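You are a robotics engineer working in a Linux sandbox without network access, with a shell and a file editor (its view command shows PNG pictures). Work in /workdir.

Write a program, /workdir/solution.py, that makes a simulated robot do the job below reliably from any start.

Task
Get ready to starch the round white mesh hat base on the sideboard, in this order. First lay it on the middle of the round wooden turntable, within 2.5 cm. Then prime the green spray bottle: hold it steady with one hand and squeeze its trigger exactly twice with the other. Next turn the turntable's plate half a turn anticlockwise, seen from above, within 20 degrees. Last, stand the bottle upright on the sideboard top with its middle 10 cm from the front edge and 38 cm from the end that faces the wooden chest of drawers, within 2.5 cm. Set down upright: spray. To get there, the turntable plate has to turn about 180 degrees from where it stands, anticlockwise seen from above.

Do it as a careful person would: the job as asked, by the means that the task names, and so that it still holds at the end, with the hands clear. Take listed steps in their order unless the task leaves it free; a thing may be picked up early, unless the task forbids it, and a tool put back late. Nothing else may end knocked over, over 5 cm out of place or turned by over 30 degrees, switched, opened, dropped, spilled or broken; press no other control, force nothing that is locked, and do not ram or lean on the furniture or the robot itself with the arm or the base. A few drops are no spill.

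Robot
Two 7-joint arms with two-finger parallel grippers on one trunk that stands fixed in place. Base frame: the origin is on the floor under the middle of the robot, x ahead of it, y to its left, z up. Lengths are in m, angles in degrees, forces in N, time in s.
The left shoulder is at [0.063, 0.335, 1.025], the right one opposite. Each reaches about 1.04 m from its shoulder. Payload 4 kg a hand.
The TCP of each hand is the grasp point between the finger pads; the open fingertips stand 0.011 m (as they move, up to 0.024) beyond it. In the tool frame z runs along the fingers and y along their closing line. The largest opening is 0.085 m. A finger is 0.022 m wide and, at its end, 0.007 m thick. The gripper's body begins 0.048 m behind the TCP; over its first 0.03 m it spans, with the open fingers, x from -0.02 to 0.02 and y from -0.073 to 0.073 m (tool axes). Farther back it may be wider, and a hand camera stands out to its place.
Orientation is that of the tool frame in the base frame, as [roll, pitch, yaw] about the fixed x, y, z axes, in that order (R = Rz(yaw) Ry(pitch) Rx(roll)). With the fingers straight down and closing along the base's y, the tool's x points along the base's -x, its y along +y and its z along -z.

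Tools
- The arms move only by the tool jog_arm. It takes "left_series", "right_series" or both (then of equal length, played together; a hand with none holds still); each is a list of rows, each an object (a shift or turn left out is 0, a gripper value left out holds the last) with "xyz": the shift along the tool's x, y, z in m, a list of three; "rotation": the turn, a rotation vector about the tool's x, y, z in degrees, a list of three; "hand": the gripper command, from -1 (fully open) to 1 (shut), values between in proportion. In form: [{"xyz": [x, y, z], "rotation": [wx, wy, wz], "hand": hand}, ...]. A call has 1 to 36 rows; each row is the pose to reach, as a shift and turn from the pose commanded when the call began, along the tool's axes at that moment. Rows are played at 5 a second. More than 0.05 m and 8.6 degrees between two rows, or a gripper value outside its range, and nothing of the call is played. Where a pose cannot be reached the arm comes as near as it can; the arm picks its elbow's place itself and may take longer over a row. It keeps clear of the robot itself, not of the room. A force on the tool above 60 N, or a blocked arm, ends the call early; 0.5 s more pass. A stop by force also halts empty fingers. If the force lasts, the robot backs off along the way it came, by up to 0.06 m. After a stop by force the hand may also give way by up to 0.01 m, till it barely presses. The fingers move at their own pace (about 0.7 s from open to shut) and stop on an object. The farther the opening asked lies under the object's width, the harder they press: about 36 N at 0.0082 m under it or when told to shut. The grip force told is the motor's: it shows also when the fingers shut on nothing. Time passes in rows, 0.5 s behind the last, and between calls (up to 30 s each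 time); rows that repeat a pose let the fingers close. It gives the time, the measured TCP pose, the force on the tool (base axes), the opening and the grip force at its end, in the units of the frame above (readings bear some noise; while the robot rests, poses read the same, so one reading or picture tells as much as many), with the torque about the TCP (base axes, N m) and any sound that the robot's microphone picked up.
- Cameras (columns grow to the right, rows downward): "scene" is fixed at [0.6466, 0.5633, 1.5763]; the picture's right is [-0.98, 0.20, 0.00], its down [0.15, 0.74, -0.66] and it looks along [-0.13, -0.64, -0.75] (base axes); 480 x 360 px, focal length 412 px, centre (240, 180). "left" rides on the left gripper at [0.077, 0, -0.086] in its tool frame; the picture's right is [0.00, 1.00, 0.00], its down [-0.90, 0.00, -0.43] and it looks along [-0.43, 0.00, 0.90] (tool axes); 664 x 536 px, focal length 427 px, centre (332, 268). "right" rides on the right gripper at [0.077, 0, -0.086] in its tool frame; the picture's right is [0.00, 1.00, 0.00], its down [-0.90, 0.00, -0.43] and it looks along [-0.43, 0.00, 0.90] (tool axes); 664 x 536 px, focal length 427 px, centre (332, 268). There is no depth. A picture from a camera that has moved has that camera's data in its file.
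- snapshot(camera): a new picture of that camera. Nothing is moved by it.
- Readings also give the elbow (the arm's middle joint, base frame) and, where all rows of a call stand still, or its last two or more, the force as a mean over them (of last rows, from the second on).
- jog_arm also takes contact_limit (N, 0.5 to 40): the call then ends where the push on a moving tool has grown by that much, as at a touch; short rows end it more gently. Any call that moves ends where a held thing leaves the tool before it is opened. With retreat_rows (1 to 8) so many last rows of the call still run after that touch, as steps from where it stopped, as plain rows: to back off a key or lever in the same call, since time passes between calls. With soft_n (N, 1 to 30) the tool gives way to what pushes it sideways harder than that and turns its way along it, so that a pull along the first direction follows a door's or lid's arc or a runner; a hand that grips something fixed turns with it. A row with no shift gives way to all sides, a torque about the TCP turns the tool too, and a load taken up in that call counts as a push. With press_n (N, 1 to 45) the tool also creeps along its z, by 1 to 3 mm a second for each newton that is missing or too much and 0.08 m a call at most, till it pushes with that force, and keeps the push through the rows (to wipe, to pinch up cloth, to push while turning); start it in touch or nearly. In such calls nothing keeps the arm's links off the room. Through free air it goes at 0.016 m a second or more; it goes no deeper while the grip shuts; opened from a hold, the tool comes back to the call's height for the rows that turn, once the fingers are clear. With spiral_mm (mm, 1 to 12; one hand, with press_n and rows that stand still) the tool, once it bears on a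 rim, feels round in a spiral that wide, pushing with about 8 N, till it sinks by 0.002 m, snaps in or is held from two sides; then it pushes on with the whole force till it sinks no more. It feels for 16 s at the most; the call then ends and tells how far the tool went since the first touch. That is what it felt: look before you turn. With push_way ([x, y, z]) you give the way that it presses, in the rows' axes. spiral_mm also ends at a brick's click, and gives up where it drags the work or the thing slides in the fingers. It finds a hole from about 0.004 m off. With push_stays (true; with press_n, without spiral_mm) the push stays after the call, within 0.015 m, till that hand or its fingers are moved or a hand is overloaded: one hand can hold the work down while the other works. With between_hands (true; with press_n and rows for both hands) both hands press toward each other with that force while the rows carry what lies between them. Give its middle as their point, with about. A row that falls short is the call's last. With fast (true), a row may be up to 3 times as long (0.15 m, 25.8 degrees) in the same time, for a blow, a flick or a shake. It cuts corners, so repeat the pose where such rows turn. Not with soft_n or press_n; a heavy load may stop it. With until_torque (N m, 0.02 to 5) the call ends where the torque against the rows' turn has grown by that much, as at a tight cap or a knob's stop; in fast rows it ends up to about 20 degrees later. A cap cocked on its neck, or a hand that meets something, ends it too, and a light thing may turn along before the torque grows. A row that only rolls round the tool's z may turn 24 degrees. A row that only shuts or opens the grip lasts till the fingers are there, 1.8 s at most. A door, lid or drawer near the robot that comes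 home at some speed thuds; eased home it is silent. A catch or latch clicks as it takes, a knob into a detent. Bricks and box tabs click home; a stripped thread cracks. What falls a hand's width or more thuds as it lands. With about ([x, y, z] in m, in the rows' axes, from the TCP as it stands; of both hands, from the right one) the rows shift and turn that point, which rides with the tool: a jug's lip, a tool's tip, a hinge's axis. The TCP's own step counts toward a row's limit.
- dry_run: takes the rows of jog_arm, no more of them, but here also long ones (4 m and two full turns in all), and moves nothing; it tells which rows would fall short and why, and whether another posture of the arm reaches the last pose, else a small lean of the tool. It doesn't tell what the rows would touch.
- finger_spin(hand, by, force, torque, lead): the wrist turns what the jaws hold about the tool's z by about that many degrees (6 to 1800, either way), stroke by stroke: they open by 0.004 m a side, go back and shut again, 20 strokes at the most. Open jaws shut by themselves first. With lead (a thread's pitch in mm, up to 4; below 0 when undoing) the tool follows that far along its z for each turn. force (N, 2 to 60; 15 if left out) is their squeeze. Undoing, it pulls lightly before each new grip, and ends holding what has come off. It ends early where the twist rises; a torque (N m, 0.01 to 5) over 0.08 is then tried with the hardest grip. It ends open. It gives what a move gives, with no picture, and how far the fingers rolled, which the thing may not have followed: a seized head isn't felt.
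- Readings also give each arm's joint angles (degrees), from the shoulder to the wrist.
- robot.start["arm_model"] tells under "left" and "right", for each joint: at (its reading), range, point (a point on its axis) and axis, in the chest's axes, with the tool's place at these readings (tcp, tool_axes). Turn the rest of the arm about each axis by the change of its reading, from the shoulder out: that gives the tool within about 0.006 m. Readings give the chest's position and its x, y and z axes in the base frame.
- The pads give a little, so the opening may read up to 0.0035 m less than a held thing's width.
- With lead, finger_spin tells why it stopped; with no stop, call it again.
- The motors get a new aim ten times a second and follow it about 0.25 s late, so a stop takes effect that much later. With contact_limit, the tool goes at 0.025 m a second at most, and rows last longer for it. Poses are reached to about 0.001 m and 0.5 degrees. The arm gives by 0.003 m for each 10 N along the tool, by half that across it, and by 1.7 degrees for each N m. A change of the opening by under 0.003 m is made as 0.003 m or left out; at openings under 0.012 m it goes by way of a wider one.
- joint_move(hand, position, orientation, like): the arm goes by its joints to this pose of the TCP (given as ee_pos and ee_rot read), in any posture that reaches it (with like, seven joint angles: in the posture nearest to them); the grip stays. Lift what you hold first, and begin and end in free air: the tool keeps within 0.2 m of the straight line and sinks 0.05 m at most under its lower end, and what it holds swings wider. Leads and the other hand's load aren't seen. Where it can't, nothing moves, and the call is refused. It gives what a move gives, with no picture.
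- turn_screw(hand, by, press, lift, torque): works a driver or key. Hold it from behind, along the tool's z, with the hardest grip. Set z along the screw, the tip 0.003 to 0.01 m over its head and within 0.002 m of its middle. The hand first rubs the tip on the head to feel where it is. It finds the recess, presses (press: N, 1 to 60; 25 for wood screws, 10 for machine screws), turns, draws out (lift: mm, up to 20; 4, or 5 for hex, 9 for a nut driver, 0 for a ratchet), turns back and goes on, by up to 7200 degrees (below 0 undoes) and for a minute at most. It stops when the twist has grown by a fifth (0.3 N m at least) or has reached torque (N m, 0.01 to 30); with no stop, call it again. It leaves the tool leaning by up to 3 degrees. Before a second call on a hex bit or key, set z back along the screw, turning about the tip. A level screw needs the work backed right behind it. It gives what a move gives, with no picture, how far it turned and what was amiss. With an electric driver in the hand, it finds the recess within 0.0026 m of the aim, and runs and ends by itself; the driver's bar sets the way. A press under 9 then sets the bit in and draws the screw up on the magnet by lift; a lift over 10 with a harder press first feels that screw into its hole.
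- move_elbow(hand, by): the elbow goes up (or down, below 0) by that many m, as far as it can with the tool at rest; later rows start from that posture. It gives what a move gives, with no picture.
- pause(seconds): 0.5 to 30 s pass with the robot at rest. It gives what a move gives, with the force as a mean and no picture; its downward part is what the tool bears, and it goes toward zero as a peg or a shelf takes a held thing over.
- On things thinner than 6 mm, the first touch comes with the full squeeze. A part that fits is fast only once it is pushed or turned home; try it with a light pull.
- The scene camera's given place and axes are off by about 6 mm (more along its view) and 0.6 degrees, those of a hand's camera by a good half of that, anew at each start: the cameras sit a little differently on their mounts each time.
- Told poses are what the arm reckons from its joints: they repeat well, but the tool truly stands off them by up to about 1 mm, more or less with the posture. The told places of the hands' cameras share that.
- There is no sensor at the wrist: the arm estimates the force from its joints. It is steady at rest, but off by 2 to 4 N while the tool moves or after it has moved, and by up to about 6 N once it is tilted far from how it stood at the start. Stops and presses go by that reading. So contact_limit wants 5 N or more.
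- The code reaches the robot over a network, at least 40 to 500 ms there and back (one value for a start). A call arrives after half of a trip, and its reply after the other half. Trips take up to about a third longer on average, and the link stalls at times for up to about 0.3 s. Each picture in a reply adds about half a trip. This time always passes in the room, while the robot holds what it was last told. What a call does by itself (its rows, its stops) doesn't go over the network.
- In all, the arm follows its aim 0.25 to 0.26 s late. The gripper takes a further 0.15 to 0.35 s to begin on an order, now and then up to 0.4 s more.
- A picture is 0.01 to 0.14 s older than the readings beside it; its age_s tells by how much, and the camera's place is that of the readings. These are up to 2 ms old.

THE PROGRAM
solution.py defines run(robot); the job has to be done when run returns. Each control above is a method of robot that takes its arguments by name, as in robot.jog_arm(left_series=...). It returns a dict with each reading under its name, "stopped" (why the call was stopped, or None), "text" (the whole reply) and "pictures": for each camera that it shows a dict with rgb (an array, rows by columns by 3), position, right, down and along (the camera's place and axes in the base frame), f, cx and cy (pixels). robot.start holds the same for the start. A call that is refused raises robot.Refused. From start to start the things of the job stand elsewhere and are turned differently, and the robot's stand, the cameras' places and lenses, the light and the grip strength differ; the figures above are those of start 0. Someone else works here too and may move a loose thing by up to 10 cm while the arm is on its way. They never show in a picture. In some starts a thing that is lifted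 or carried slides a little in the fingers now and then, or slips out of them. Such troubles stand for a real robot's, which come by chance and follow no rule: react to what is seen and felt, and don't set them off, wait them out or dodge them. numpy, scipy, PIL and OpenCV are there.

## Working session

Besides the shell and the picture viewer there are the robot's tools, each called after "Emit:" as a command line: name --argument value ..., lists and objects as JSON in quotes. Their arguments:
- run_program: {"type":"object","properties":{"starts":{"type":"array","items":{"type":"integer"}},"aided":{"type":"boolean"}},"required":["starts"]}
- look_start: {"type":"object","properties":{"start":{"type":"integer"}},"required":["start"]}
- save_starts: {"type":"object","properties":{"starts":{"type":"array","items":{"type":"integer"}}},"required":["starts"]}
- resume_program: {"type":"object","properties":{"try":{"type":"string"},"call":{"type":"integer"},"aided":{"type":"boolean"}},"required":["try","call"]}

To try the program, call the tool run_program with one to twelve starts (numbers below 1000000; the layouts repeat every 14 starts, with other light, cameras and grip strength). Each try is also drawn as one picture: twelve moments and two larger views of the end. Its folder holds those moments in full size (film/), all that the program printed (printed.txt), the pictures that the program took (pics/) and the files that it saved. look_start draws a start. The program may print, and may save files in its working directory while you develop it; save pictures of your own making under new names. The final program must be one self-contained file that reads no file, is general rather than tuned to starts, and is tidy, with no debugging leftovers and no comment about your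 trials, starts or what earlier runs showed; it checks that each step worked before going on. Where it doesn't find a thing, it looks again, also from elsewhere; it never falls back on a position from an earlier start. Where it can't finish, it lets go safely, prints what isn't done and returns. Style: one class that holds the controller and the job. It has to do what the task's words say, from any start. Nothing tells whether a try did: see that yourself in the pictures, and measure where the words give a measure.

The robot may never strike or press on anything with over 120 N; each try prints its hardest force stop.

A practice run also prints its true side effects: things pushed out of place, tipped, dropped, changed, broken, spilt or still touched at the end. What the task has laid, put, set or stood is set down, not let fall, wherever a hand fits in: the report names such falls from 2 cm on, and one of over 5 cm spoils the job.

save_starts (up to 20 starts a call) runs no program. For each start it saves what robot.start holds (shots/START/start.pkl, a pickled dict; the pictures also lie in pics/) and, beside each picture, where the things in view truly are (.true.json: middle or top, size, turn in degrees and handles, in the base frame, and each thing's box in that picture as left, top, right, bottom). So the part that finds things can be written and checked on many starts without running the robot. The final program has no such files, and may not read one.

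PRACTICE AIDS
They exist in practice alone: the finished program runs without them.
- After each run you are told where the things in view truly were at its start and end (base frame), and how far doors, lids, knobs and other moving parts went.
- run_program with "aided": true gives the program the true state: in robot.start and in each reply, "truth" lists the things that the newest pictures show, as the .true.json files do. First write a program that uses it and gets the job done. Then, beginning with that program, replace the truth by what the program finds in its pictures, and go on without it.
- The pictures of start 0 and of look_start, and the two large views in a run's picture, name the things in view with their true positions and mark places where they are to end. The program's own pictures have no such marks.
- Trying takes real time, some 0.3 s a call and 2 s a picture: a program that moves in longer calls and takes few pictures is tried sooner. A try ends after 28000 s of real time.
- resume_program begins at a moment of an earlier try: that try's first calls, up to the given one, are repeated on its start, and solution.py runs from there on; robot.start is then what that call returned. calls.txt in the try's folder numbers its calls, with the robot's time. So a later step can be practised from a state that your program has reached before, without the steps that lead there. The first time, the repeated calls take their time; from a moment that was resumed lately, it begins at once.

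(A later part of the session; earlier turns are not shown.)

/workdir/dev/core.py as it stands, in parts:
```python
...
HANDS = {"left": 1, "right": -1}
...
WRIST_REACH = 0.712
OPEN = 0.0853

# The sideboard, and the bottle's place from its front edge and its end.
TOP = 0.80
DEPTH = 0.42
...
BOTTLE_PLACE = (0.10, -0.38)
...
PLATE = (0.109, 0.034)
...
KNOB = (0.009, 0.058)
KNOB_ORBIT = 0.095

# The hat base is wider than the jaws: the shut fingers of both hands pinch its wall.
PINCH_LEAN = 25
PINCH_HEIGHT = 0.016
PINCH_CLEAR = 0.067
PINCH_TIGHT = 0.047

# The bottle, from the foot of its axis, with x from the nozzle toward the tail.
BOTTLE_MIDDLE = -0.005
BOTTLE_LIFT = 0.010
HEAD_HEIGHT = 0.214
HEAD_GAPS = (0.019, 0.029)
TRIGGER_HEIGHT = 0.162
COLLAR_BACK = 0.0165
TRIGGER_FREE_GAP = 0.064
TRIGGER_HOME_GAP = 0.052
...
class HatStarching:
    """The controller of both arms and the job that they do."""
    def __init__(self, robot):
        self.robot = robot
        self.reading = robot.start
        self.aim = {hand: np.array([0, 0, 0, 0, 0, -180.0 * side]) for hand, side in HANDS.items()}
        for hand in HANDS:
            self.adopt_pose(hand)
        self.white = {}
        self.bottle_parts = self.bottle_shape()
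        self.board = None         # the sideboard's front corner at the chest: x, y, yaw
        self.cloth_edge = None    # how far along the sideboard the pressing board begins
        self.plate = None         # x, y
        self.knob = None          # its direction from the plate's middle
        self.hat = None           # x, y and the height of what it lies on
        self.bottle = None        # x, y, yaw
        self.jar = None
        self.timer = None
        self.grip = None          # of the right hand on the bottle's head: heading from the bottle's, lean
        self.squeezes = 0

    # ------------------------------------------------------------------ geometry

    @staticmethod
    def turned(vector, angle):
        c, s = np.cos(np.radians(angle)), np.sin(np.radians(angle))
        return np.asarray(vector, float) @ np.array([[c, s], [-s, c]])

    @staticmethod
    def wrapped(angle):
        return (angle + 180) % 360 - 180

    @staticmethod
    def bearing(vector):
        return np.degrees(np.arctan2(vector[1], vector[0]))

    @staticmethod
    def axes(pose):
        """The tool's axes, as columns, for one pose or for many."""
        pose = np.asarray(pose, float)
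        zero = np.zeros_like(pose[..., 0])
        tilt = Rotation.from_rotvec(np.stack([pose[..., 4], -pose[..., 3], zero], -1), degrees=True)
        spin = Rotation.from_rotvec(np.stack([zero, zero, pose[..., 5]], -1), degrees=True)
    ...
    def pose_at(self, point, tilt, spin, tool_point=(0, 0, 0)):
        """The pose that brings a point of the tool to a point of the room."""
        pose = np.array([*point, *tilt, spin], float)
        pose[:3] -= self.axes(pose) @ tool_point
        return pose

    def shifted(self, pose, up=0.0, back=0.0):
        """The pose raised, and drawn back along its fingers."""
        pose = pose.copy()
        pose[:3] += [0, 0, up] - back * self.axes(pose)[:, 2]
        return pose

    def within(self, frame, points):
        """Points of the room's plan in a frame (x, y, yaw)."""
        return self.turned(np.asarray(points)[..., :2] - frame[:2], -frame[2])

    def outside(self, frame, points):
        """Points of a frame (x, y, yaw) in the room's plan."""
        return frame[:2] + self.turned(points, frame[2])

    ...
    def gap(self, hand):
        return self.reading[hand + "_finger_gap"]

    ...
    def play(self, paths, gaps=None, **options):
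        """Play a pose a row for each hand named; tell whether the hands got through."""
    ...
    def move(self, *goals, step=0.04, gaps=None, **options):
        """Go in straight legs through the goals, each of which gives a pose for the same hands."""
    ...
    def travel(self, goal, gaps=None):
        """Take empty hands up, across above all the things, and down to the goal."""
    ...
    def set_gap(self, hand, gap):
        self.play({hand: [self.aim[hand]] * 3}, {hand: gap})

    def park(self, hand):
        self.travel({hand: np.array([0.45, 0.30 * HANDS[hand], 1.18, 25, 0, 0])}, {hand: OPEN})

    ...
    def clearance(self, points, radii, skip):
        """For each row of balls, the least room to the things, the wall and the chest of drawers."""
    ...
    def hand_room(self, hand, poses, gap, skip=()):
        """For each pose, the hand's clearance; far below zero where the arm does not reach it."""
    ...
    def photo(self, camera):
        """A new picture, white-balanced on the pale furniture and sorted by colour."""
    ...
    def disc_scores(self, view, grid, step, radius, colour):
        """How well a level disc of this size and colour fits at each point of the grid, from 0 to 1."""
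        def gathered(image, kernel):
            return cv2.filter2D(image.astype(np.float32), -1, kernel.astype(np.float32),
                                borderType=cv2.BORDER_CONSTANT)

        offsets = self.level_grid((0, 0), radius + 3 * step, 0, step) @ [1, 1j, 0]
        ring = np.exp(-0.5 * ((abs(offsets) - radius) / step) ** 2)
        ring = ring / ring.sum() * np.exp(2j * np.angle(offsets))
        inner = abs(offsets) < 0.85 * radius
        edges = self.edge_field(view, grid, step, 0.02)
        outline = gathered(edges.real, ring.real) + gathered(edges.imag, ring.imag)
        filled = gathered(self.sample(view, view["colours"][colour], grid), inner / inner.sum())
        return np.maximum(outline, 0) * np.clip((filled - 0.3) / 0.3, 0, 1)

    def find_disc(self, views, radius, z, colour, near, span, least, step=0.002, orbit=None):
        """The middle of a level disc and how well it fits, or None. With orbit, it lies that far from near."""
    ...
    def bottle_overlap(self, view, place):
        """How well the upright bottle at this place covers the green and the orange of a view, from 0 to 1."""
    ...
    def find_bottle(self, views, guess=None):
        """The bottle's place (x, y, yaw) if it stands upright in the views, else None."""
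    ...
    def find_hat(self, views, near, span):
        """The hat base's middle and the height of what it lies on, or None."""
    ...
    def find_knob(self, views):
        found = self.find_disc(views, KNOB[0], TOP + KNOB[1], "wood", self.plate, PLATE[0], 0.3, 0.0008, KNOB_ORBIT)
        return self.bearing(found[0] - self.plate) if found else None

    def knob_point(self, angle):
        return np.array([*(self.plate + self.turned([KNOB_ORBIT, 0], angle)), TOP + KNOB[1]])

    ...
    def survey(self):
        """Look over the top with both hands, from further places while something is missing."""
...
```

```bash
cd /workdir; for d in runs/003_start7 runs/004_start0; do echo == $d; sed -n '/^def run/,$p' $d/solution.py; done; cut -c1-170 runs/004_start0/printed.txt | head -50
```

```text
== runs/003_start7
def run(robot):
    b=B(robot); A=np.array
    unwind(b)
    b.move({'left':(A([0.58,0.2,1.15]),hand_R(0,35)),'right':(A([0.58,-0.2,1.15]),hand_R(0,35))})
    b.snap('left');b.snap('right');b.snap('scene')
    b.move({'left':(A([0.6,0.2,1.1]),hand_R(-60,60)),'right':(A([0.62,-0.15,1.0]),hand_R(0,0))})
    b.move({'left':(A([0.62,0.15,1.08]),hand_R(-90,100))})
    b.snap('left')
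    b.move({'right':(A([0.62,-0.15,1.0]),hand_R(0,0,90))}); b.snap('left')
    b.move({'right':(A([0.62,-0.15,1.0]),hand_R(0,0,90))},grip={'right':1}); robot.pause(seconds=1); b.snap('left'); b.snap('right')
    b.move({'right':(A([0.62,-0.15,1.0]),hand_R(0,0,0))}); 
    b.move({'right':(A([0.62,-0.15,1.0]),hand_R(0,0,-90))}); b.snap('left')
    for g in (0.75,0.5,0.25,0,-0.25,-0.5,-0.75):
        b.play({'right':[b.cmd['right']]*4},grip={'right':g})
        if g in(0.5,0): b.snap('left')
== runs/004_start0
def run(robot):
    b=B(robot); b.T.update({t['name']:t for t in robot.start['truth']})
    b.move({'left':pose([0.45,0.25,1.2],0,0,-90),'right':pose([0.45,-0.25,1.2],0,0,90)})
    b.move({'left':pose([0.58,0.2,1.17],0,30,0),'right':pose([0.58,-0.18,1.17],0,30,0)})
    b.snap('left');b.snap('right')
    H=A(b.T['buckram hat base']['centre']); H[2]=0.8; T=A(b.T['turntable']['top']); gap=0.028
    def pair(c,r,phi=0,pitch=20,lean=15):
        out={}
        for h,sg in(('left',1),('right',-1)):
            v=A([0,0,0,pitch,-sg*lean,sg*90.]); R=att(v)
            corner=R@A([-0.011,0,tip(gap)])
            v[:3]=c+A([0,sg*r,0.014])-corner; out[h]=v
        return out
    b.move(pair(H+[0,0,0.15],0.075),gap={'left':gap,'right':gap})
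    b.snap('left');b.snap('right'); H=A(b.T['buckram hat base']['centre']); H[2]=0.8
    b.move(pair(H,0.075),step=0.02)
    b.snap('scene')
    for r in(0.062,0.060,0.059,0.058,0.057,0.056):
        b.move(pair(H,r),step=0.003)
    b.snap('left');b.snap('scene'); print(b.T['buckram hat base'])
    b.move(pair(H+[0,0,0.047],r),step=0.01)
    b.snap('left'); print(b.T['buckram hat base'])
    b.move(pair(T+[0,0,0.013],r),step=0.015)
    b.snap('left'); b.snap('scene'); print(b.T['buckram hat base'])
    b.move(pair(T+[0,0,0.001],r),step=0.004)
    b.move(pair(T+[0,0,0.001],0.072),step=0.004)
    b.move(pair(T+[0,0,0.12],0.08))
    b.snap('left');print(b.T['buckram hat base'])
    b.move({'left':pose([0.5,0.25,1.15],0,30,0),'right':pose([0.58,-0.18,1.17],0,30,0)},gap={'left':0.085,'right':0.085})
    b.snap('right'); S=A(b.T['starch spray']['centre'])+[0.0095,0,0]; S[2]=0.8
    b.move({'right':pose(S+[-0.05,0,0.29],0,38,0)})
    b.snap('right'); S=A(b.T['starch spray']['centre'])+[0.0095,0,0]; S[2]=0.8
    b.move({'right':pose(S+[0,0,0.214],0,38,0)},step=0.02)
    b.grip(right=0.04); b.grip(right=0); b.snap('right'); print(b.T['starch spray'])
    b.move({'right':pose(S+[0,0,0.226],0,38,0)},step=0.004)
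    W=T+[-0.06,-0.275,0]; W[2]=0.8; yaw=25
    b.move({'right':pose(W+[0,0,0.226],yaw,38,yaw)},step=0.01);b.snap('right'); print(b.T['starch spray'])
    b.move({'right':pose(W+[0,0,0.214],yaw,38,yaw)},step=0.003)
    b.snap('right'); print(b.T['starch spray'])
    def L(x,y,z=0.162): return pose(W+Rz(yaw)@A([x,y,z]),yaw-90,85,yaw-90)
    b.move({'left':L(-0.015,0.14,0.25)})
    b.move({'left':L(-0.015,0.1)}); b.snap('left')
    b.move({'left':L(-0.015,0.0)},step=0.015); b.snap('left'); b.snap('scene')
    for g in (0.07,0.066,0.062,0.058,0.054,0.050,0.046,0.042):
        b.move({'left':L(0.017-min(g,0.064)/2,0.0)},gap={'left':g},n=2); b.snap('left'); print(b.last['right_wrist_force'],b.T['spray starch bottle trigger']['now'],b.T['starch spray']['centre'],b.T['starch spray']['tilt'])
    b.move({'left':L(-0.015,0.0)},gap={'left':0.085},n=4);b.snap('left');print(b.T['spray starch bottle trigger']['now'],b.T['starch spray'])
    b.move({'left':L(-0.015,0.1)},step=0.02)
    b.move({'left':L(-0.015,0.14,0.25)})
    def K(a,z=0.858): 
        return pose(T+Rz(a)@A([-0.095,0,z-T[2]]),-10,10+a/180*20,35+a/180*110)
    b.move({'left':K(0,0.96)},gap={'left':0.05}); b.snap('left')
    b.move({'left':K(0,0.866)},step=0.02); b.snap('left')
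    b.grip(left=0); b.grip(left=b.last['left_finger_gap']+0.006)
    b.play({'left':[K(a,0.866) for a in range(6,181,6)]}); b.snap('left'); print(b.T['turntable plate'],b.T['turntable'])
    b.grip(left=0.05); b.move({'left':K(180,0.96)}); b.snap('left'); print(b.T['turntable plate'])
l t3.1 e [0.2, 0.7, 0.2] [0.4502, 0.2507, 1.2002] F [0.5, -1.5, -1.6] g 0.0852 0.1 q [21, 13, 15, 64, -4, 104, 82] 
r t3.1 e [0.2, 0.3, 0.6] [0.4502, -0.2497, 1.2006] F [1.2, 0.7, -0.6] g 0.0852 0.0 q [-5, 14, -23, 63, 6, 104, 73] 
l t6.4 e [0.1, 0.6, -0.4] [0.5801, 0.2006, 1.1696] F [1.2, 0.3, 0.2] g 0.0852 0.0 q [39, 10, 25, 81, 3, 61, -16] 
r t6.4 e [0.1, 0.5, -0.4] [0.5801, -0.1795, 1.1696] F [-0.5, 0.2, 0.4] g 0.0852 0.1 q [13, 11, -12, 79, 16, 63, -28] 
l t10.6 e [-0.2, -0.3, -0.5] [0.6184, 0.0952, 0.9818] F [1.8, -0.5, -1.1] g 0.0281 0.1 q [38, 29, 30, 88, -33, 46, -85] 
r t10.6 e [-0.1, -0.4, 0.3] [0.6185, -0.0879, 0.9826] F [0.3, -0.7, 0.8] g 0.0276 0.0 q [20, 28, 0, 87, -10, 41, -103] 
l t13.6 e [0.4, -0.4, 0.3] [0.619, 0.0951, 0.8326] F [1.3, 0.5, -0.6] g 0.0281 0.0 q [30, 41, 17, 99, -48, 25, -68] 
r t13.6 e [0.3, -0.2, -0.3] [0.6189, -0.0877, 0.832] F [0.7, 0.5, 0.9] g 0.0276 0.0 q [17, 40, -4, 98, -14, 19, -97] 
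l t15.6 e [-0.0, 0.3, -0.5] [0.6186, 0.0828, 0.8318] F [0.9, 1.1, -0.9] g 0.0281 0.1 q [32, 41, 18, 98, -48, 25, -69] 
r t15.6 e [-0.1, 0.4, -0.0] [0.6185, -0.0741, 0.8323] F [0.0, 0.4, 1.7] g 0.0276 0.2 q [19, 41, -4, 97, -11, 19, -101] 
l t16.5 e [0.2, 0.1, -0.2] [0.6188, 0.0806, 0.8321] F [0.4, 0.9, -0.9] g 0.0281 0.0 q [32, 41, 18, 98, -48, 25, -70] 
r t16.5 e [0.5, -0.1, 0.1] [0.6191, -0.0726, 0.8324] F [0.2, 0.8, 1.0] g 0.0276 0.1 q [19, 41, -4, 96, -11, 19, -101] 
l t17.4 e [0.2, -0.1, -0.2] [0.6188, 0.0794, 0.8321] F [0.5, 0.4, -1.0] g 0.0281 0.1 q [32, 41, 18, 98, -48, 25, -70] 
r t17.4 e [0.5, -0.1, -0.0] [0.6191, -0.0716, 0.8323] F [1.6, 0.8, 0.4] g 0.0276 0.0 q [19, 41, -4, 96, -11, 19, -101] 
l t18.3 e [-0.1, -0.0, -0.4] [0.6185, 0.0785, 0.8319] F [1.2, 0.3, -1.0] g 0.0281 0.0 q [32, 41, 18, 98, -48, 25, -70] 
r t18.3 e [0.7, -0.2, -0.1] [0.6193, -0.0707, 0.8322] F [1.6, 0.5, 0.3] g 0.0276 0.0 q [19, 41, -4, 96, -12, 19, -102] 
l t19.3 e [-0.4, 0.1, -0.4] [0.6182, 0.0776, 0.8319] F [0.8, 0.4, -0.9] g 0.0281 0.0 q [33, 41, 18, 98, -48, 25, -70] 
r t19.3 e [-0.2, -0.1, -0.4] [0.6184, -0.0696, 0.8319] F [2.3, -0.3, 1.4] g 0.0276 0.0 q [19, 41, -4, 96, -12, 19, -102] 
l t20.2 e [0.4, 0.4, -0.4] [0.619, 0.0769, 0.8319] F [0.8, 1.1, -1.0] g 0.0281 0.1 q [33, 41, 18, 97, -48, 25, -70] 
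r t20.2 e [0.3, -0.9, -0.2] [0.6189, -0.0694, 0.8321] F [2.1, -1.3, 0.9] g 0.0276 0.0 q [20, 41, -4, 96, -12, 19, -102] 
{'name': 'buckram hat base', 'centre': [0.626, 0.004, 0.815], 'size': [0.12, 0.12, 0.029], 'yaw': 175.0, 'tilt': 0, 'foot_top_z': [0.8, 0.829]}
l t22.6 e [-0.0, 0.1, -0.2] [0.6186, 0.0766, 0.8791] F [1.4, 0.0, 0.1] g 0.0281 0.1 q [36, 37, 24, 95, -43, 32, -76] 
r t22.6 e [0.5, 0.3, -0.0] [0.6191, -0.0682, 0.8793] F [1.9, 0.1, -0.4] g 0.0276 0.1 q [21, 36, -2, 94, -11, 26, -103] 
{'name': 'buckram hat base', 'centre': [0.626, 0.004, 0.814], 'size': [0.12, 0.12, 0.029], 'yaw': 175.0, 'tilt': 0, 'foot_top_z': [0.8, 0.829]}
l t26.6 e [0.1, -0.0, -0.5] [0.7427, 0.2625, 0.8788] F [1.2, 1.2, -0.9] g 0.0281 0.0 q [10, 47, 21, 74, -43, 48, -62] 
r t26.6 e [-0.1, 0.0, -0.7] [0.7425, 0.1175, 0.8786] F [0.7, 0.7, -0.1] g 0.0276 0.0 q [35, 63, 8, 37, -10, 56, -119] 
{'name': 'buckram hat base', 'centre': [0.626, 0.004, 0.814], 'size': [0.12, 0.12, 0.029], 'yaw': 175.0, 'tilt': 0, 'foot_top_z': [0.8, 0.829]}
l t28.8 e [0.2, -0.1, -0.1] [0.7428, 0.2624, 0.8672] F [1.9, 0.8, 0.3] g 0.0281 0.0 q [10, 48, 21, 74, -44, 47, -61] 
r t28.8 e [0.2, 0.3, 0.4] [0.7428, 0.1178, 0.8677] F [0.3, 0.6, -0.5] g 0.0276 0.0 q [35, 64, 8, 38, -10, 54, -118] 
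l t30.6 e [0.2, -0.2, -0.5] [0.7428, 0.2783, 0.8668] F [1.0, 0.8, -0.8] g 0.0281 0.0 q [8, 48, 20, 74, -44, 48, -59] 
r t30.6 e [0.4, 0.1, 0.4] [0.743, 0.1016, 0.8677] F [1.0, -0.3, 0.1] g 0.0276 0.2 q [34, 62, 7, 42, -11, 52, -117] 
l t32.6 e [-0.2, 0.3, 0.2] [0.7424, 0.2868, 0.9865] F [2.0, 0.0, -0.7] g 0.0281 0.0 q [9, 42, 26, 64, -39, 63, -68] 
r t32.6 e [-0.6, 0.0, -0.5] [0.742, 0.0935, 0.9858] F [0.5, 0.0, 0.3] g 0.0276 0.0 q [32, 58, 8, 28, -10, 69, -118] 
{'name': 'buckram hat base', 'centre': [0.626, 0.004, 0.814], 'size': [0.12, 0.12, 0.029], 'yaw': 175.0, 'tilt': 0, 'foot_top_z': [0.8, 0.829]}
l t37.1 e [0.3, 0.0, -0.2] [0.5003, 0.25, 1.1498] F [1.1, 0.3, -0.5] g 0.0852 0.0 q [31, -3, 15, 98, 10, 56, -20] 
r t37.1 e [0.9, 0.0, -0.7] [0.5809, -0.18, 1.1693] F [1.3, 0.7, 1.1] g 0.0847 0.2 q [19, 11, -4, 79, 14, 63, -26] 
r t40.1 e [-0.2, 0.6, 0.6] [0.7533, -0.2454, 1.0906] F [0.5, 0.2, 0.5] g 0.0847 0.0 q [8, 29, -2, 72, 11, 42, -15] 
r t42.2 e [0.1, 0.4, 0.1] [0.8036, -0.2456, 1.0141] F [-0.3, -0.2, 0.8] g 0.0847 0.1 q [8, 38, -2, 70, 11, 35, -16] 
r t43.9 e [-0.3, 0.5, 0.4] [0.8032, -0.2455, 1.0144] F [0.0, 0.2, 0.2] g 0.0396 0.0 q [8, 38, -2, 70, 11, 35, -16] 
   EXTRA {'left_mean force': [1.44, 0.0, -1.11], 'right_mean force': [-0.09, 0.13, 0.2]}
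r t45.4 e [-0.3, 0.3, 0.4] [0.8032, -0.2457, 1.0144] F [-0.1, 0.1, 0.2] g 0.024 35.9 q [8, 38, -2, 70, 11, 35, -16] 
   EXTRA {'left_mean force': [1.41, 0.01, -1.1], 'right_mean force': [-0.08, 0.15, 0.29]}
{'name': 'starch spray', 'centre': [0.794, -0.246, 0.912], 'size': [0.099, 0.052, 0.225], 'yaw': 0.0, 'tilt': 0, 'foot_top_z': [0.8, 1.025]}
r t47.2 e [-0.8, 0.3, 0.0] [0.8027, -0.2457, 1.026] F [-0.1, 0.6, -4.1] g 0.024 35.7 q [8, 38, -2, 68, 11, 37, -15] 
r t51.9 e [-0.2, -0.3, 0.3] [0.6898, -0.0853, 1.0263] F [1.1, -0.3, -5.4] g 0.024 36.1 q [10, 29, -15, 85, 9, 29, -2] 
{'name': 'starch spray', 'centre': [0.681, -0.089, 0.924], 'size': [0.099, 0.052, 0.225], 'yaw': 25.0, 'tilt': 0, 'foot_top_z': [0.812, 1.037]}
r t54.1 e [-0.4, 0.9, 0.5] [0.6896, -0.0841, 1.0145] F [1.0, 0.0, -4.4] g 0.024 36.1 q [11, 30, -14, 87, 10, 27, -3] 
{'name': 'starch spray', 'centre': [0.681, -0.089, 0.913], 'size': [0.099, 0.052, 0.225], 'yaw': 25.0, 'tilt': 0, 'foot_top_z': [0.8, 1.025]}
l t58.7 e [0.9, 0.4, -0.4] [0.6181, 0.0359, 1.0496] F [3.0, 1.1, -2.1] g 0.0852 0.1 q [8, 40, 9, 110, -113, 77, 150] 
l t60.0 e [0.6, -0.1, -0.5] [0.6347, -0.0008, 0.9615] F [2.4, 2.1, -2.0] g 0.0852 0.1 q [12, 53, 8, 107, -120, 79, 159] 
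```

```bash
cd /workdir; python3 - <<'E'
s=open('dev/core.py').read()
s=s.replace("""        inner = abs(offsets) < 0.85 * radius
""","""        inner = abs(abs(offsets) - 0.72 * radius) < 0.16 * radius
""")
s=s.replace("""PINCH_TIGHT = 0.047
""","""PINCH_TIGHT = 0.047
PINCH_CORNER = (0.011, 0, 0.024)
""")
s=s.replace("""OPEN = 0.0853
""","""OPEN = 0.0853
TOUCH = 7
ATTEMPTS = 6
""")
s=s.replace("""        self.grip = None          # of the right hand on the bottle's head: heading from the bottle's, lean
        self.squeezes = 0
""","""        self.grip = None          # the right hand's on the bottle: its heading from the bottle's, and its lean
        self.squeezes = 0
""")
s=s.replace("""    @staticmethod
    def crowding(room):""","""    @staticmethod
    def ways(start, end, step):
        \"\"\"Eased ways between two places (x, y, yaw), straight and bent, each with the size of its bend.\"\"\"
        for bend in itertools.product((0, -0.04, 0.04, -0.09, 0.09), repeat=2):
            corner = (start + end) / 2 + 2 * np.array([*bend, 0])
            length = np.linalg.norm((corner - start)[:2]) + np.linalg.norm((end - corner)[:2])
            count = int(max(length / step, abs(end[2] - start[2]) / 3)) + 3
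            t = (1 - np.cos(np.linspace(0, np.pi, count + 1)))[:, None] / 2
            yield np.hypot(*bend), (1 - t) ** 2 * start + 2 * t * (1 - t) * corner + t ** 2 * end

    @staticmethod
    def crowding(room):""")
s+='''
    # ------------------------------------------------------------------ hat base

    def pinch(self, place, z, radius, pitch):
        """Both hands' poses, with their shut fingers on either side of a place (x, y, turn of the pair)."""
        return {hand: self.pose_at((*self.outside(place, [0, side * radius]), z + PINCH_HEIGHT),
                                   self.turned([pitch, -side * PINCH_LEAN], place[2]),
                                   place[2] - 90 * side, PINCH_CORNER)
                for hand, side in HANDS.items()}

    def pinch_cost(self, place, z, pitch):
        """How crowded it is for both hands to come down at a place."""
        room = [self.hand_room(hand, [self.shifted(pose, up) for up in np.arange(0, 0.11, 0.02)], 0, ("hat",))
                for hand, pose in self.pinch(place, z, PINCH_CLEAR, pitch).items()]
        return self.crowding(room) + 0.15 * (place[2] / 60) ** 2

    def plan_pinch(self):
        """The place with the turn of the pair, the hands' forward lean, and the place of the release."""
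        plans = []
        for pitch in (12, 23, 34):
            options = [min((self.pinch_cost(np.array([*middle, turn]), z, pitch), *middle, turn)
                           for turn in range(-60, 61, 10))
                       for middle, z in ((self.hat[:2], self.hat[2]), (self.plate, TOP + PLATE[1]))]
            plans.append((options[0][0] + options[1][0] + 0.01 * pitch, pitch, *options))
        _, pitch, pick, drop = min(plans)
        if max(pick[0], drop[0]) > 1.2:
            raise RuntimeError("there is no room for both hands at the hat base")
        return np.array(pick[1:]), pitch, np.array(drop[1:])

    def plan_hat_way(self, pick, pitch, drop):
        """The way to the plate and the height at which to go it: as low as the things allow."""
        rim = np.array([self.turned([0.052, 0], angle) for angle in range(0, 360, 20)])
        plans = []
        for (bend, way), z in itertools.product(self.ways(pick, drop, 0.012), (TOP + 0.046, TOP + 0.08)):
            poses = [self.pinch(place, z, PINCH_TIGHT, pitch) for place in way[::2]]
            room = [self.hand_room(hand, [pair[hand] for pair in poses], 0, ("hat", "plate")) for hand in HANDS]
            wall = np.insert(way[::2, None, :2] + rim, 2, z + 0.012, axis=2)
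            room.append(self.clearance(wall, 0.012, ("hat", "plate")))
            plans.append((self.crowding(room) + 2 * bend + 15 * (z - TOP), way, z))
        return min(plans, key=lambda plan: plan[0])[1:]

    def look_at_hat(self, span):
        """Place the hat base from where the hands are; tell how far that is from its last place."""
        found = self.find_hat([self.photo(hand) for hand in HANDS], self.hat, span)
        if found is None:
            return np.inf
        shift, self.hat = np.linalg.norm(found - self.hat), found
        return shift

    def reach_hat(self, pick, pitch):
        """Bring the fingers down beside the hat base; tell whether it lies between them."""
        def around(up):
            return self.pinch(np.array([*self.hat[:2], pick[2]]), self.hat[2] + up, PINCH_CLEAR, pitch)

        return (self.travel(around(0.09), dict.fromkeys(HANDS, 0.0))
                and self.look_at_hat(0.13) < 0.015
                and self.move(around(0.06))
                and self.move(around(0.0), step=0.005, contact_limit=TOUCH)
                and self.look_at_hat(0.05) < 0.008
                and self.move(around(0.0)))

    def carry_hat(self, pick, pitch, drop):
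        """Pinch the hat base, carry it over the plate's middle and lay it down."""
        way, z = self.plan_hat_way(pick, pitch, drop)
        self.move(self.pinch(pick, self.hat[2], PINCH_TIGHT, pitch), step=0.003)
        self.move(self.pinch(pick, z, PINCH_TIGHT, pitch), step=0.01)
        self.photo("left"); self.photo("right")
        poses = [self.pinch(place, z, PINCH_TIGHT, pitch) for place in way[1:]]
        self.play({hand: [pair[hand] for pair in poses] for hand in HANDS})
        self.photo("left"); self.photo("right")
        self.move(self.pinch(drop, TOP + PLATE[1] + 0.001, PINCH_TIGHT, pitch), step=0.004, contact_limit=TOUCH)
        self.move(self.pinch(drop, TOP + PLATE[1] + 0.001, PINCH_CLEAR, pitch), step=0.003)
        self.move(self.pinch(drop, TOP + PLATE[1] + 0.10, PINCH_CLEAR, pitch), step=0.02)

    def hat_offset(self):
        return np.linalg.norm(self.hat[:2] - self.plate) if self.hat[2] > TOP else np.inf

    def lay_hat(self):
        for _ in range(ATTEMPTS):
            pick, pitch, drop = self.plan_pinch()
            if self.reach_hat(pick, pitch):
                self.carry_hat(np.array([*self.hat[:2], pick[2]]), pitch, drop)
            self.survey()
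            if self.hat_offset() < 0.014:
                return
        raise RuntimeError("the hat base did not come to lie on the plate's middle")

    # -------------------------------------------------------------------- bottle

    def head_pose(self, place, grip, up=0.0):
        """The right hand's pose on the head of the bottle that stands at a place."""
        heading = self.wrapped(place[2] + grip[0])
        return np.array([*place[:2], TOP + HEAD_HEIGHT + up, *self.turned([grip[1], 0], heading), heading])

    def head_cost(self, place, grip):
        """How crowded it is for the open right hand to come to the bottle's head."""
        pose = self.head_pose(place, grip)
        poses = [self.shifted(pose, away, away) for away in np.arange(0, 0.051, 0.01)]
        return self.crowding(self.hand_room("right", poses, HEAD_OPEN, ("bottle",)))

    def plan_grip(self, goal):
        def cost(grip):
            return self.head_cost(self.bottle, grip) + self.head_cost(goal, grip) + ((grip[1] - 38) / 40) ** 2

        grip = min(itertools.product((0,), (22, 30, 38, 45, 52)), key=cost)
        if cost(grip) > 1.5:
            raise RuntimeError("there is no room for the hand at the bottle")
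        return grip

    def plan_bottle_way(self, goal):
        body = np.array([(x, 0, z, radius) for x, radius in ((-0.015, 0.026), (0.015, 0.026))
                         for z in (0.03, 0.06, 0.09)] + [(0, 0, 0.14, 0.02), (-0.04, 0, 0.18, 0.018)])
        plans = []
        for bend, way in self.ways(self.bottle, goal, 0.010):
            balls = np.array([np.column_stack([self.outside(place, body[:, :2]), TOP + body[:, 2]]) for place in way])
            poses = [self.head_pose(place, self.grip, BOTTLE_LIFT) for place in way]
            room = [self.clearance(balls, body[:, 3], ("bottle",)),
                    self.hand_room("right", poses, HEAD_GAPS[1], ("bottle",)),
                    self.within(self.board, way)[:, 0] - 0.04]
            plans.append((self.crowding(room) + 2 * bend, way))
        return min(plans, key=lambda plan: plan[0])[1]

    def look_at_bottle(self, *cameras):
        """Place the bottle from where the hands are; tell how far that is from its last place."""
        views = [self.photo(camera) for camera in cameras]
        found = self.find_bottle(views, self.bottle)
        if found is None:
            return np.inf
        shift = np.linalg.norm(found[:2] - self.bottle[:2]) + 0.0005 * abs(self.wrapped(found[2] - self.bottle[2]))
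        self.bottle = found
        return shift

    def holds_bottle(self):
        return HEAD_GAPS[0] < self.gap("right") < HEAD_GAPS[1] and self.reading["right_gripper_force"] > 10

    def take_bottle(self, goal):
        """Grip the bottle's head with the right hand; tell whether it is held."""
        def at_head(away):
            return {"right": self.shifted(self.head_pose(self.bottle, self.grip), away, away)}

        self.grip = self.plan_grip(goal)
        watch = np.array([*self.outside(self.board, [-0.02, -0.12]), 1.16, *self.turned([55, 0], -55), -55])
        if (self.travel({"left": watch, **at_head(0.045)}, {"left": OPEN, "right": HEAD_OPEN})
                and self.look_at_bottle("right", "left") < 0.02
                and self.move(at_head(0.025))
                and self.move(at_head(0.0), step=0.005, contact_limit=TOUCH)
                and self.look_at_bottle("right") < 0.012
                and self.move(at_head(0.0))):
            self.play({"right": [self.aim["right"]] * 5}, {"right": [0.036, 0.036, 0.0, 0.0, 0.0]})
            if self.holds_bottle():
                return True
        self.leave_bottle()
        return False

    def carry_bottle(self, goal):
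        """Carry the held bottle just over the top and stand it at the goal; tell whether it is still held there."""
        way = self.plan_bottle_way(goal)
        self.move({"right": self.head_pose(self.bottle, self.grip, BOTTLE_LIFT)}, step=0.004)
        arrived = self.holds_bottle() and self.play(
            {"right": [self.head_pose(place, self.grip, BOTTLE_LIFT) for place in way[1:]]})
        x, y, *_, heading = self.aim["right"]
        self.bottle = np.array([x, y, self.wrapped(heading - self.grip[0])])
        if not self.holds_bottle():
            return False
        self.move({"right": self.head_pose(self.bottle, self.grip)}, step=0.003, contact_limit=TOUCH)
        return arrived and self.holds_bottle() and self.look_at_bottle("right") < 0.006

    def leave_bottle(self):
        self.play({"right": [self.aim["right"]] * 6}, {"right": [0.03, 0.03, 0.04, *[HEAD_OPEN] * 3]})
        self.move({"right": self.shifted(self.aim["right"], 0.045, 0.045)}, step=0.02)

    def bring_bottle(self, goal):
        """End with the bottle standing at the goal and its head in the right hand."""
        for _ in range(ATTEMPTS):
            if self.holds_bottle() or self.take_bottle(goal):
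                if self.carry_bottle(goal):
                    return
                self.leave_bottle()
            if self.look_at_bottle("right", "left") == np.inf:
                self.survey()
        raise RuntimeError("the bottle could not be carried")

    def bottle_goal(self):
        """Where the bottle's axis stands when its middle is at the place asked for."""
        return np.array([*self.outside(self.board, np.add(BOTTLE_PLACE, [-BOTTLE_MIDDLE, 0])), self.board[2]])

    def stand_bottle(self):
        goal = self.bottle_goal()
        for _ in range(ATTEMPTS):
            self.bring_bottle(goal)
            self.leave_bottle()
            if self.look_at_bottle("right") == np.inf:
                self.survey()
            if np.linalg.norm(self.bottle[:2] - goal[:2]) < 0.010:
                return
        raise RuntimeError("the bottle did not come to stand at its place")

    # ------------------------------------------------------------------- trigger

    def trigger_pose(self, place, gap=OPEN, aside=0.0, up=0.0):
        """The left hand's pose from the bottle's side, one finger behind the collar and one before the trigger."""
        x = COLLAR_BACK - np.clip(gap, TRIGGER_HOME_GAP, TRIGGER_FREE_GAP) / 2
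        heading = place[2] - 90
        return np.array([*self.outside(place, [x, aside]), TOP + TRIGGER_HEIGHT + up,
                         *self.turned([85, 0], heading), heading])

    def plan_priming(self):
        """A place near the bottle's last one, but not on it, with room for both hands and for turning the plate."""
        def cost(place):
            poses = [self.trigger_pose(place, aside=aside) for aside in np.arange(0, 0.11, 0.02)]
            foot = np.array([[[*self.outside(place, [x, 0]), TOP + 0.02] for x in (-0.015, 0.015)]])
            room = [*self.hand_room("left", poses, OPEN, ("bottle",)), *self.clearance(foot, 0.035, ("bottle",)),
                    np.linalg.norm(place[:2] - self.plate) - 0.24]
            return (self.crowding(room) + self.head_cost(place, (0, 38))
                    + 2 * np.linalg.norm(self.within(self.board, place) - [0.11, -0.435]) + 0.004 * place[2])

        places = [np.array([*self.outside(self.board, spot), yaw])
                  for spot in itertools.product(np.arange(0.08, 0.24, 0.03), np.arange(-0.555, -0.3, 0.03))
                  for yaw in (28, 40) if np.linalg.norm(np.subtract(spot, BOTTLE_PLACE)) > 0.05]
        return min(places, key=cost)

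    def squeeze(self):
        """Draw the trigger and let it back; give the opening at which the fingers stalled."""
        def stroke(gaps):
            self.play({"left": [self.trigger_pose(self.bottle, gap) for gap in gaps]}, {"left": gaps})

        stroke(np.repeat([0.068, 0.064, 0.060, 0.056, 0.052, 0.047, 0.047], 2))
        stall = self.gap("left")
        self.photo("left")
        stroke(np.repeat([0.056, 0.062, 0.070, OPEN, OPEN], 2))
        return stall

    def reach_trigger(self):
        """Bring the open left hand round the trigger and the collar; tell whether it got there."""
        def beside(aside, up=0.0):
            return {"left": self.trigger_pose(self.bottle, aside=aside, up=up)}

        return (self.travel(beside(0.14, 0.09), {"left": OPEN})
                and self.move(beside(0.10))
                and self.look_at_bottle("left") < 0.012
                and self.move(beside(0.045))
                and self.move(beside(0.0), step=0.005, contact_limit=TOUCH))

    def leave_trigger(self):
        self.move({"left": self.shifted(self.aim["left"], back=0.08)}, step=0.02, gaps={"left": OPEN})

    def prime_bottle(self):
        for _ in range(ATTEMPTS):
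            self.bring_bottle(self.plan_priming())
            at_trigger = self.reach_trigger()
            while at_trigger and self.squeezes < 2 and self.holds_bottle():
                at_trigger = 0.0485 < self.squeeze() < 0.0565
                self.squeezes += at_trigger
            self.leave_trigger()
            if self.squeezes == 2:
                return
            self.leave_bottle()
            self.survey()
        raise RuntimeError(f"the trigger was squeezed {self.squeezes} times")

    # --------------------------------------------------------------------- plate

    def knob_path(self, by, camera, pitch):
        """The left hand's poses round the orbit; it turns less than the plate, which spares the wrist."""
        shares = np.linspace(0, 1, int(abs(by) / 5) + 4)
        shares = (shares + (1 - np.cos(np.pi * shares)) / 2) / 2
        return [self.pose_at(self.knob_point(self.knob + by * share), (pitch, 0),
                             self.knob + camera + by * (0.14 + 0.72 * share), (0, 0, 0.012)) for share in shares]

    def plan_turn(self, by):
        def cost(plan):
            path = self.knob_path(by, *plan)
            if not all(-140 < pose[5] < 170 for pose in path):
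                return np.inf
            ends = [self.shifted(pose, up) for pose in (path[0], path[-1]) for up in np.arange(0, 0.11, 0.02)]
            room = [*self.hand_room("left", path, KNOB_CAGE, ("knob", "plate")),
                    *self.hand_room("left", ends, KNOB_OPEN, ("knob", "plate"))]
            return self.crowding(room) + 0.005 * plan[1] + 0.2 * (plan[0] % 360 == 0)

        plan = min(itertools.product((-360, -180, 0, 180), (15, 25, 35)), key=cost)
        if cost(plan) > 1.6:
            raise RuntimeError("there is no room to lead the knob round")
        return plan

    def look_at_knob(self):
        """Place the plate and its knob from where the left hand is; tell whether they were seen."""
        views = [self.photo("left")]
        found = self.find_disc(views, PLATE[0], TOP + PLATE[1], "wood", self.plate, 0.13, 0.2)
        if found is None:
            return False
        self.plate = found[0]
        knob = self.find_knob(views)
        if knob is not None:
            self.knob = knob
        return knob is not None

    def lead_knob(self, by):
        """Cage the knob loosely between the left fingers and lead it round."""
        path = self.knob_path(by, *self.plan_turn(by))
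        if (self.travel({"left": self.shifted(path[0], up=0.06)}, {"left": KNOB_OPEN})
                and self.move({"left": path[0]}, step=0.005, contact_limit=TOUCH)):
            self.set_gap("left", KNOB_CAGE)
            self.play({"left": path[1:]})
            self.set_gap("left", KNOB_OPEN)
        self.move({"left": self.shifted(self.aim["left"], up=0.08)}, step=0.02)

    def turn_plate(self):
        goal = None
        for _ in range(ATTEMPTS):
            self.travel({"left": np.array([*(self.plate - [0.06, 0]), 1.12, 32, 0, 0])}, {"left": OPEN})
            if not self.look_at_knob():
                continue
            goal = self.knob + 180 if goal is None else goal
            remaining = self.wrapped(goal - self.knob - 90) + 90
            if abs(remaining) < 8:
                return
            self.lead_knob(remaining)
        raise RuntimeError("the plate did not go half a turn")

    # ----------------------------------------------------------------------- job

    def run(self):
        steps = [("laying the hat base on the turntable", self.lay_hat),
                 ("priming the bottle", self.prime_bottle),
                 ("turning the plate", self.turn_plate),
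                 ("standing the bottle at its place", self.stand_bottle)]
        try:
            self.survey()
            while steps:
                steps[0][1]()
                steps.pop(0)
        except (RuntimeError, self.robot.Refused) as trouble:
            print(f"Stopped: {trouble}. Not done: {'; '.join(name for name, _ in steps)}.")
        for hand in HANDS:
            self.park(hand)


def run(robot):
    HatStarching(robot).run()
'''
s=s.replace("""HEAD_GAPS = (0.019, 0.029)
""","""HEAD_OPEN = 0.065
HEAD_GAPS = (0.019, 0.029)
""").replace("""KNOB_ORBIT = 0.095
""","""KNOB_ORBIT = 0.095
KNOB_OPEN = 0.045
KNOB_CAGE = 0.023
""")
open('dev/core.py','w').write(s)
E
cat > dev/tail.py <<'E'


# ---- dev logging
import functools, pickle, time as _time
class _Spy:
    def __init__(s, robot):
        s.r = robot; s.start = robot.start; s.Refused = robot.Refused; s.T = {t['name']: t for t in robot.start.get('truth', [])}; s.n = 0; s.t = 0; s.pics = []
    def __getattr__(s, name):
        def call(**kw):
            out = getattr(s.r, name)(**kw); s.n += 1; s.t = out.get('time', s.t)
            s.T.update({t['name']: t for t in out.get('truth', [])})
            ex = {k: v for k, v in out.items() if k not in s.start and 'allow' not in k and 'mean force' not in k}
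            if out.get('stopped') or ex: print('      !! call', s.n, name, out.get('stopped'), ex)
            if name == 'snapshot':
                s.pics.append((s.n, kw['camera'], dict(s.T)))
                tr = {t['name']: t for t in out.get('truth', [])}
                txt = ' '.join('%s%s y%s t%s' % (k[0].upper() if k != 'turntable' else 'P', tr[k]['centre'], tr[k].get('yaw'), tr[k].get('tilt')) for k in ('buckram hat base', 'starch spray', 'turntable') if k in tr)
                print('      pic call', s.n, kw['camera'], txt, [tr[k].get('now') for k in ('spray starch bottle trigger', 'turntable plate') if k in tr])
            return out
        return call
def _fmt(v):
    if isinstance(v, dict): return '{%s}' % ','.join(map(str, v)) if 'rgb' not in v else 'view'
    if isinstance(v, (list, tuple)): return '(%s)' % ' '.join(_fmt(x) for x in v)
    if isinstance(v, np.ndarray): return str(np.round(v, 3).tolist()) if v.size < 8 else 'arr%s' % (v.shape,)
    if isinstance(v, (float, np.floating)): return '%.4g' % v
    return str(v)
def _logged(name):
    f = getattr(HatStarching, name)
    @functools.wraps(f)
    def g(self, *a, **k):
        out = f(self, *a, **k)
        r = self.reading
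        extra = ''
        if name in ('play',):
            if out and not VERBOSE: return out
            extra = ' '.join('%s %s F%s g%.4f/%.0f q%s' % (h[0], r[h + '_ee_pos'], r[h + '_wrist_force'], r[h + '_finger_gap'], r[h + '_gripper_force'], np.round(r[h + '_joint angles']).astype(int).tolist()) for h in a[0])
        if name == 'read_views': extra = ' '.join('%s=%s' % (n, _fmt(getattr(self, n))) for n in ('board', 'plate', 'knob', 'hat', 'bottle', 'jar', 'timer', 'cloth_edge'))
        if name == 'find_bottle' and out is not None: extra = _fmt([self.bottle_overlap(v, out) for v in a[0]])
        if name == 'find_disc': extra = 'r=%.3f z=%.3f' % (a[1], a[2])
        print('[%d %.0fs] %s -> %s %s' % (self.robot.n, self.robot.t, name, _fmt(out), extra))
        return out
    setattr(HatStarching, name, g)
VERBOSE = 1
for _n in [n for n in dir(HatStarching) if n.startswith(('plan_', 'look_at', 'find_', 'reach_', 'carry_', 'take_', 'lead_', 'lay_', 'prime_', 'turn_', 'stand_'))] + ['play', 'read_views', 'squeeze']:
    _logged(_n)
def run(robot):
    spy = _Spy(robot)
    try:
        HatStarching(spy).run()
    finally:
        pickle.dump(spy.pics, open('truth.pkl', 'wb'))
E
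cat dev/core.py dev/tail.py > solution.py; python3 -c "import solution"; python3 dev/t4.py | sed 's/np.float64//g' | cut -c1-200 | head -3
```

```text
100 None 3.6s P [5, 1] B [1, 0] 0.0 J [1, -1] T [-3, -3] H [0, -1] S [-1, -3] (-2, [(0.26), (0.81), (0.75), (0.79)]) K -179 C -0.65 [0.87, 0.77, 0.89, 0.68, 0.76, 0.63]
101 None 3.6s P [-6, 0] B [-4, 0] 0.0 J [-2, -2] T [-1, -1] H [-5, -1] S [-4, -2] (-2, [(0.05), (0.78), (0.75), (0.74)]) K -179 C -0.65 [0.87, 0.78, 0.87, 0.65, 0.73, 0.67]
102 None 3.6s P [2, -6] B [-1, -10] 0.0 J [1, -2] T [-2, 0] H [1, -2] S [-2, 0] (0, [(0.31), (0.81), (0.7), (0.78)]) K 179 C -0.64 [0.87, 0.74, 0.9, 0.71, 0.71, 0.64]
```

Emit:
run_program --starts '[0]' --aided true

```text
start 0: the program crashed; ended at 8 s after 3 calls; force stops 0; side effects: none; picture: runs/010_start0/film.png
truly, at the start (base frame, m): buckram hat base middle [0.626, 0.004, 0.814], turned 175.0 degrees; turntable top [0.75, 0.19, 0.834], turned -90.0 degrees; starch spray middle [0.794, -0.246, 0.912], turned 0.0 degrees; spray starch bottle trigger middle [0.763, -0.246, 0.98], turned to -0.0 degrees (shut 0.0, open 20.0); turntable plate middle [0.749, 0.19, 0.827], turned to 0.0 degrees (shut 0.0, open 360.0); sideboard top top [0.788, -0.35, 0.8], turned -90.0 degrees; timer dial middle [0.67, -0.2, 0.848], turned to 0.0 degrees (shut 0.0, open 355.0); kitchen timer middle [0.67, -0.2, 0.817], turned -90.0 degrees; wooden jar lid middle [0.849, -0.03, 0.967], turned -90.0 degrees
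truly, at the end (base frame, m): buckram hat base middle [0.626, 0.004, 0.814], turned 175.0 degrees; turntable top [0.75, 0.19, 0.834], turned -90.0 degrees; starch spray middle [0.794, -0.246, 0.912], turned 0.0 degrees; spray starch bottle trigger middle [0.763, -0.246, 0.98], turned to -0.0 degrees (shut 0.0, open 20.0); turntable plate middle [0.749, 0.19, 0.827], turned to 0.0 degrees (shut 0.0, open 360.0); sideboard top top [0.788, -0.35, 0.8], turned -90.0 degrees; wooden jar lid middle [0.849, -0.03, 0.967], turned -90.0 degrees; timer dial middle [0.67, -0.2, 0.848], turned to 0.0 degrees (shut 0.0, open 355.0); hook pot middle [0.67, 0.54, 0.999], turned -90.0 degrees; kitchen timer middle [0.67, -0.2, 0.817], turned -90.0 degrees; notions jar middle [0.849, -0.03, 0.882], turned -90.0 degrees
truly, parts that move: spray starch bottle trigger turns from 0 (shut) to 20 (open) degrees: -0 at the start, -0 to -0 on the way, -0 at the end; turntable plate turns from 0 (shut) to 360 (open) degrees: 0 at the start, 0 to 0 on the way, 0 at the end; timer dial turns from 0 (shut) to 355 (open) degrees: 0 at the start, 0 to 0 on the way, 0 at the end
[2 7s] play -> True l [0.5803, 0.2207, 1.1998] F[2.5, -1.6, -1.2] g0.0852/0 q[29, 8, 14, 78, 7, 63, -16] r [0.5798, -0.1203, 1.2001] F[0.3, 0.9, -0.2] g0.0852/0 q[24, 14, -10, 71, 21, 69, -36]
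      !! call 3 snapshot None {'taken': ''}
Traceback (most recent call last):
  File "solution.py", line 915, in run
    HatStarching(spy).run()
    ~~~~~~~~~~~~~~~~~~~~~^^
  File "solution.py", line 855, in run
    self.survey()
    ~~~~~~~~~~~^^
  File "solution.py", line 522, in survey
    views += [self.photo(hand) for hand in HANDS]
              ~~~~~~~~~~^^^^^^
  File "solution.py", line 287, in photo
    view = dict(self.robot.snapshot(camera=camera)["pictures"][camera])
                ~~~~~~~~~~~~~~~~~~~^^^^^^^^^^^^^^^
  File "solution.py", line 883, in call
    txt = ' '.join('%s%s y%s t%s' % (k[0].upper() if k != 'turntable' else 'P', tr[k]['centre'], tr[k].get('yaw'), tr[k].get('tilt')) for k in ('buckram hat base', 'starch spray', 'turntable') if k in tr)
  File "solution.py", line 883, in <genexpr>
    txt = ' '.join('%s%s y%s t%s' % (k[0].upper() if k != 'turntable' else 'P', tr[k]['centre'], tr[k].get('yaw'), tr[k].get('tilt')) for k in ('buckram hat base', 'starch spray', 'turntable') if k in tr)
                                                                                ~~~~~^^^^^^^^^^
KeyError: 'centre'
```

```bash
cd /workdir; python3 - <<'E'
s=open('dev/tail.py').read()
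s=s.replace("tr[k]['centre']","tr[k].get('centre') or tr[k].get('top')").replace("print(","_log(").replace("and 'mean force' not in k}","and 'mean force' not in k and k != 'taken'}")
s=s.replace("class _Spy:","_LOG = []\ndef _log(*a): _LOG.append(' '.join(map(str, a)))\nclass _Spy:")
s=s.replace("        pickle.dump(spy.pics","        open('log.txt', 'w').write('\\n'.join(_LOG) + '\\n')\n        pickle.dump(spy.pics")
open('dev/tail.py','w').write(s)
E
cat dev/core.py dev/tail.py > solution.py
```

```text
(no output)
```

Emit:
run_program --starts '[0]' --aided true

```text
start 0: the program ran to its end; ended at 162 s after 101 calls; force stops 0; side effects: none; picture: runs/011_start0/film.png
truly, at the start (base frame, m): buckram hat base middle [0.626, 0.004, 0.814], turned 175.0 degrees; turntable top [0.75, 0.19, 0.834], turned -90.0 degrees; starch spray middle [0.794, -0.246, 0.912], turned 0.0 degrees; spray starch bottle trigger middle [0.763, -0.246, 0.98], turned to -0.0 degrees (shut 0.0, open 20.0); turntable plate middle [0.749, 0.19, 0.827], turned to 0.0 degrees (shut 0.0, open 360.0); sideboard top top [0.788, -0.35, 0.8], turned -90.0 degrees; timer dial middle [0.67, -0.2, 0.848], turned to 0.0 degrees (shut 0.0, open 355.0); kitchen timer middle [0.67, -0.2, 0.817], turned -90.0 degrees; wooden jar lid middle [0.849, -0.03, 0.967], turned -90.0 degrees
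truly, at the end (base frame, m): buckram hat base middle [0.748, 0.19, 0.848], turned 165.0 degrees; turntable top [0.75, 0.19, 0.834], turned -90.0 degrees; starch spray middle [0.794, -0.246, 0.912], turned 0.0 degrees; spray starch bottle trigger middle [0.763, -0.246, 0.98], turned to -0.0 degrees (shut 0.0, open 20.0); turntable plate middle [0.749, 0.19, 0.827], turned to -0.0 degrees (shut 0.0, open 360.0); sideboard top top [0.788, -0.35, 0.8], turned -90.0 degrees; timer dial middle [0.67, -0.2, 0.848], turned to 0.0 degrees (shut 0.0, open 355.0); kitchen timer middle [0.67, -0.2, 0.817], turned -90.0 degrees
truly, parts that move: spray starch bottle trigger turns from 0 (shut) to 20 (open) degrees: -0 at the start, -0 to -0 on the way, -0 at the end; turntable plate turns from 0 (shut) to 360 (open) degrees: 0 at the start, 0 to 0 on the way, -0 at the end; timer dial turns from 0 (shut) to 355 (open) degrees: 0 at the start, 0 to 0 on the way, 0 at the end; top sideboard drawer slides from 0 (shut) to 308 (open) mm: 0 at the start, 0 to 0 on the way, 0 at the end; left sideboard door turns from 0 (shut) to 108 (open) degrees: 0 at the start, 0 to 0 on the way, 0 at the end
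Stopped: the bottle could not be carried. Not done: priming the bottle; turning the plate; standing the bottle at its place.
```

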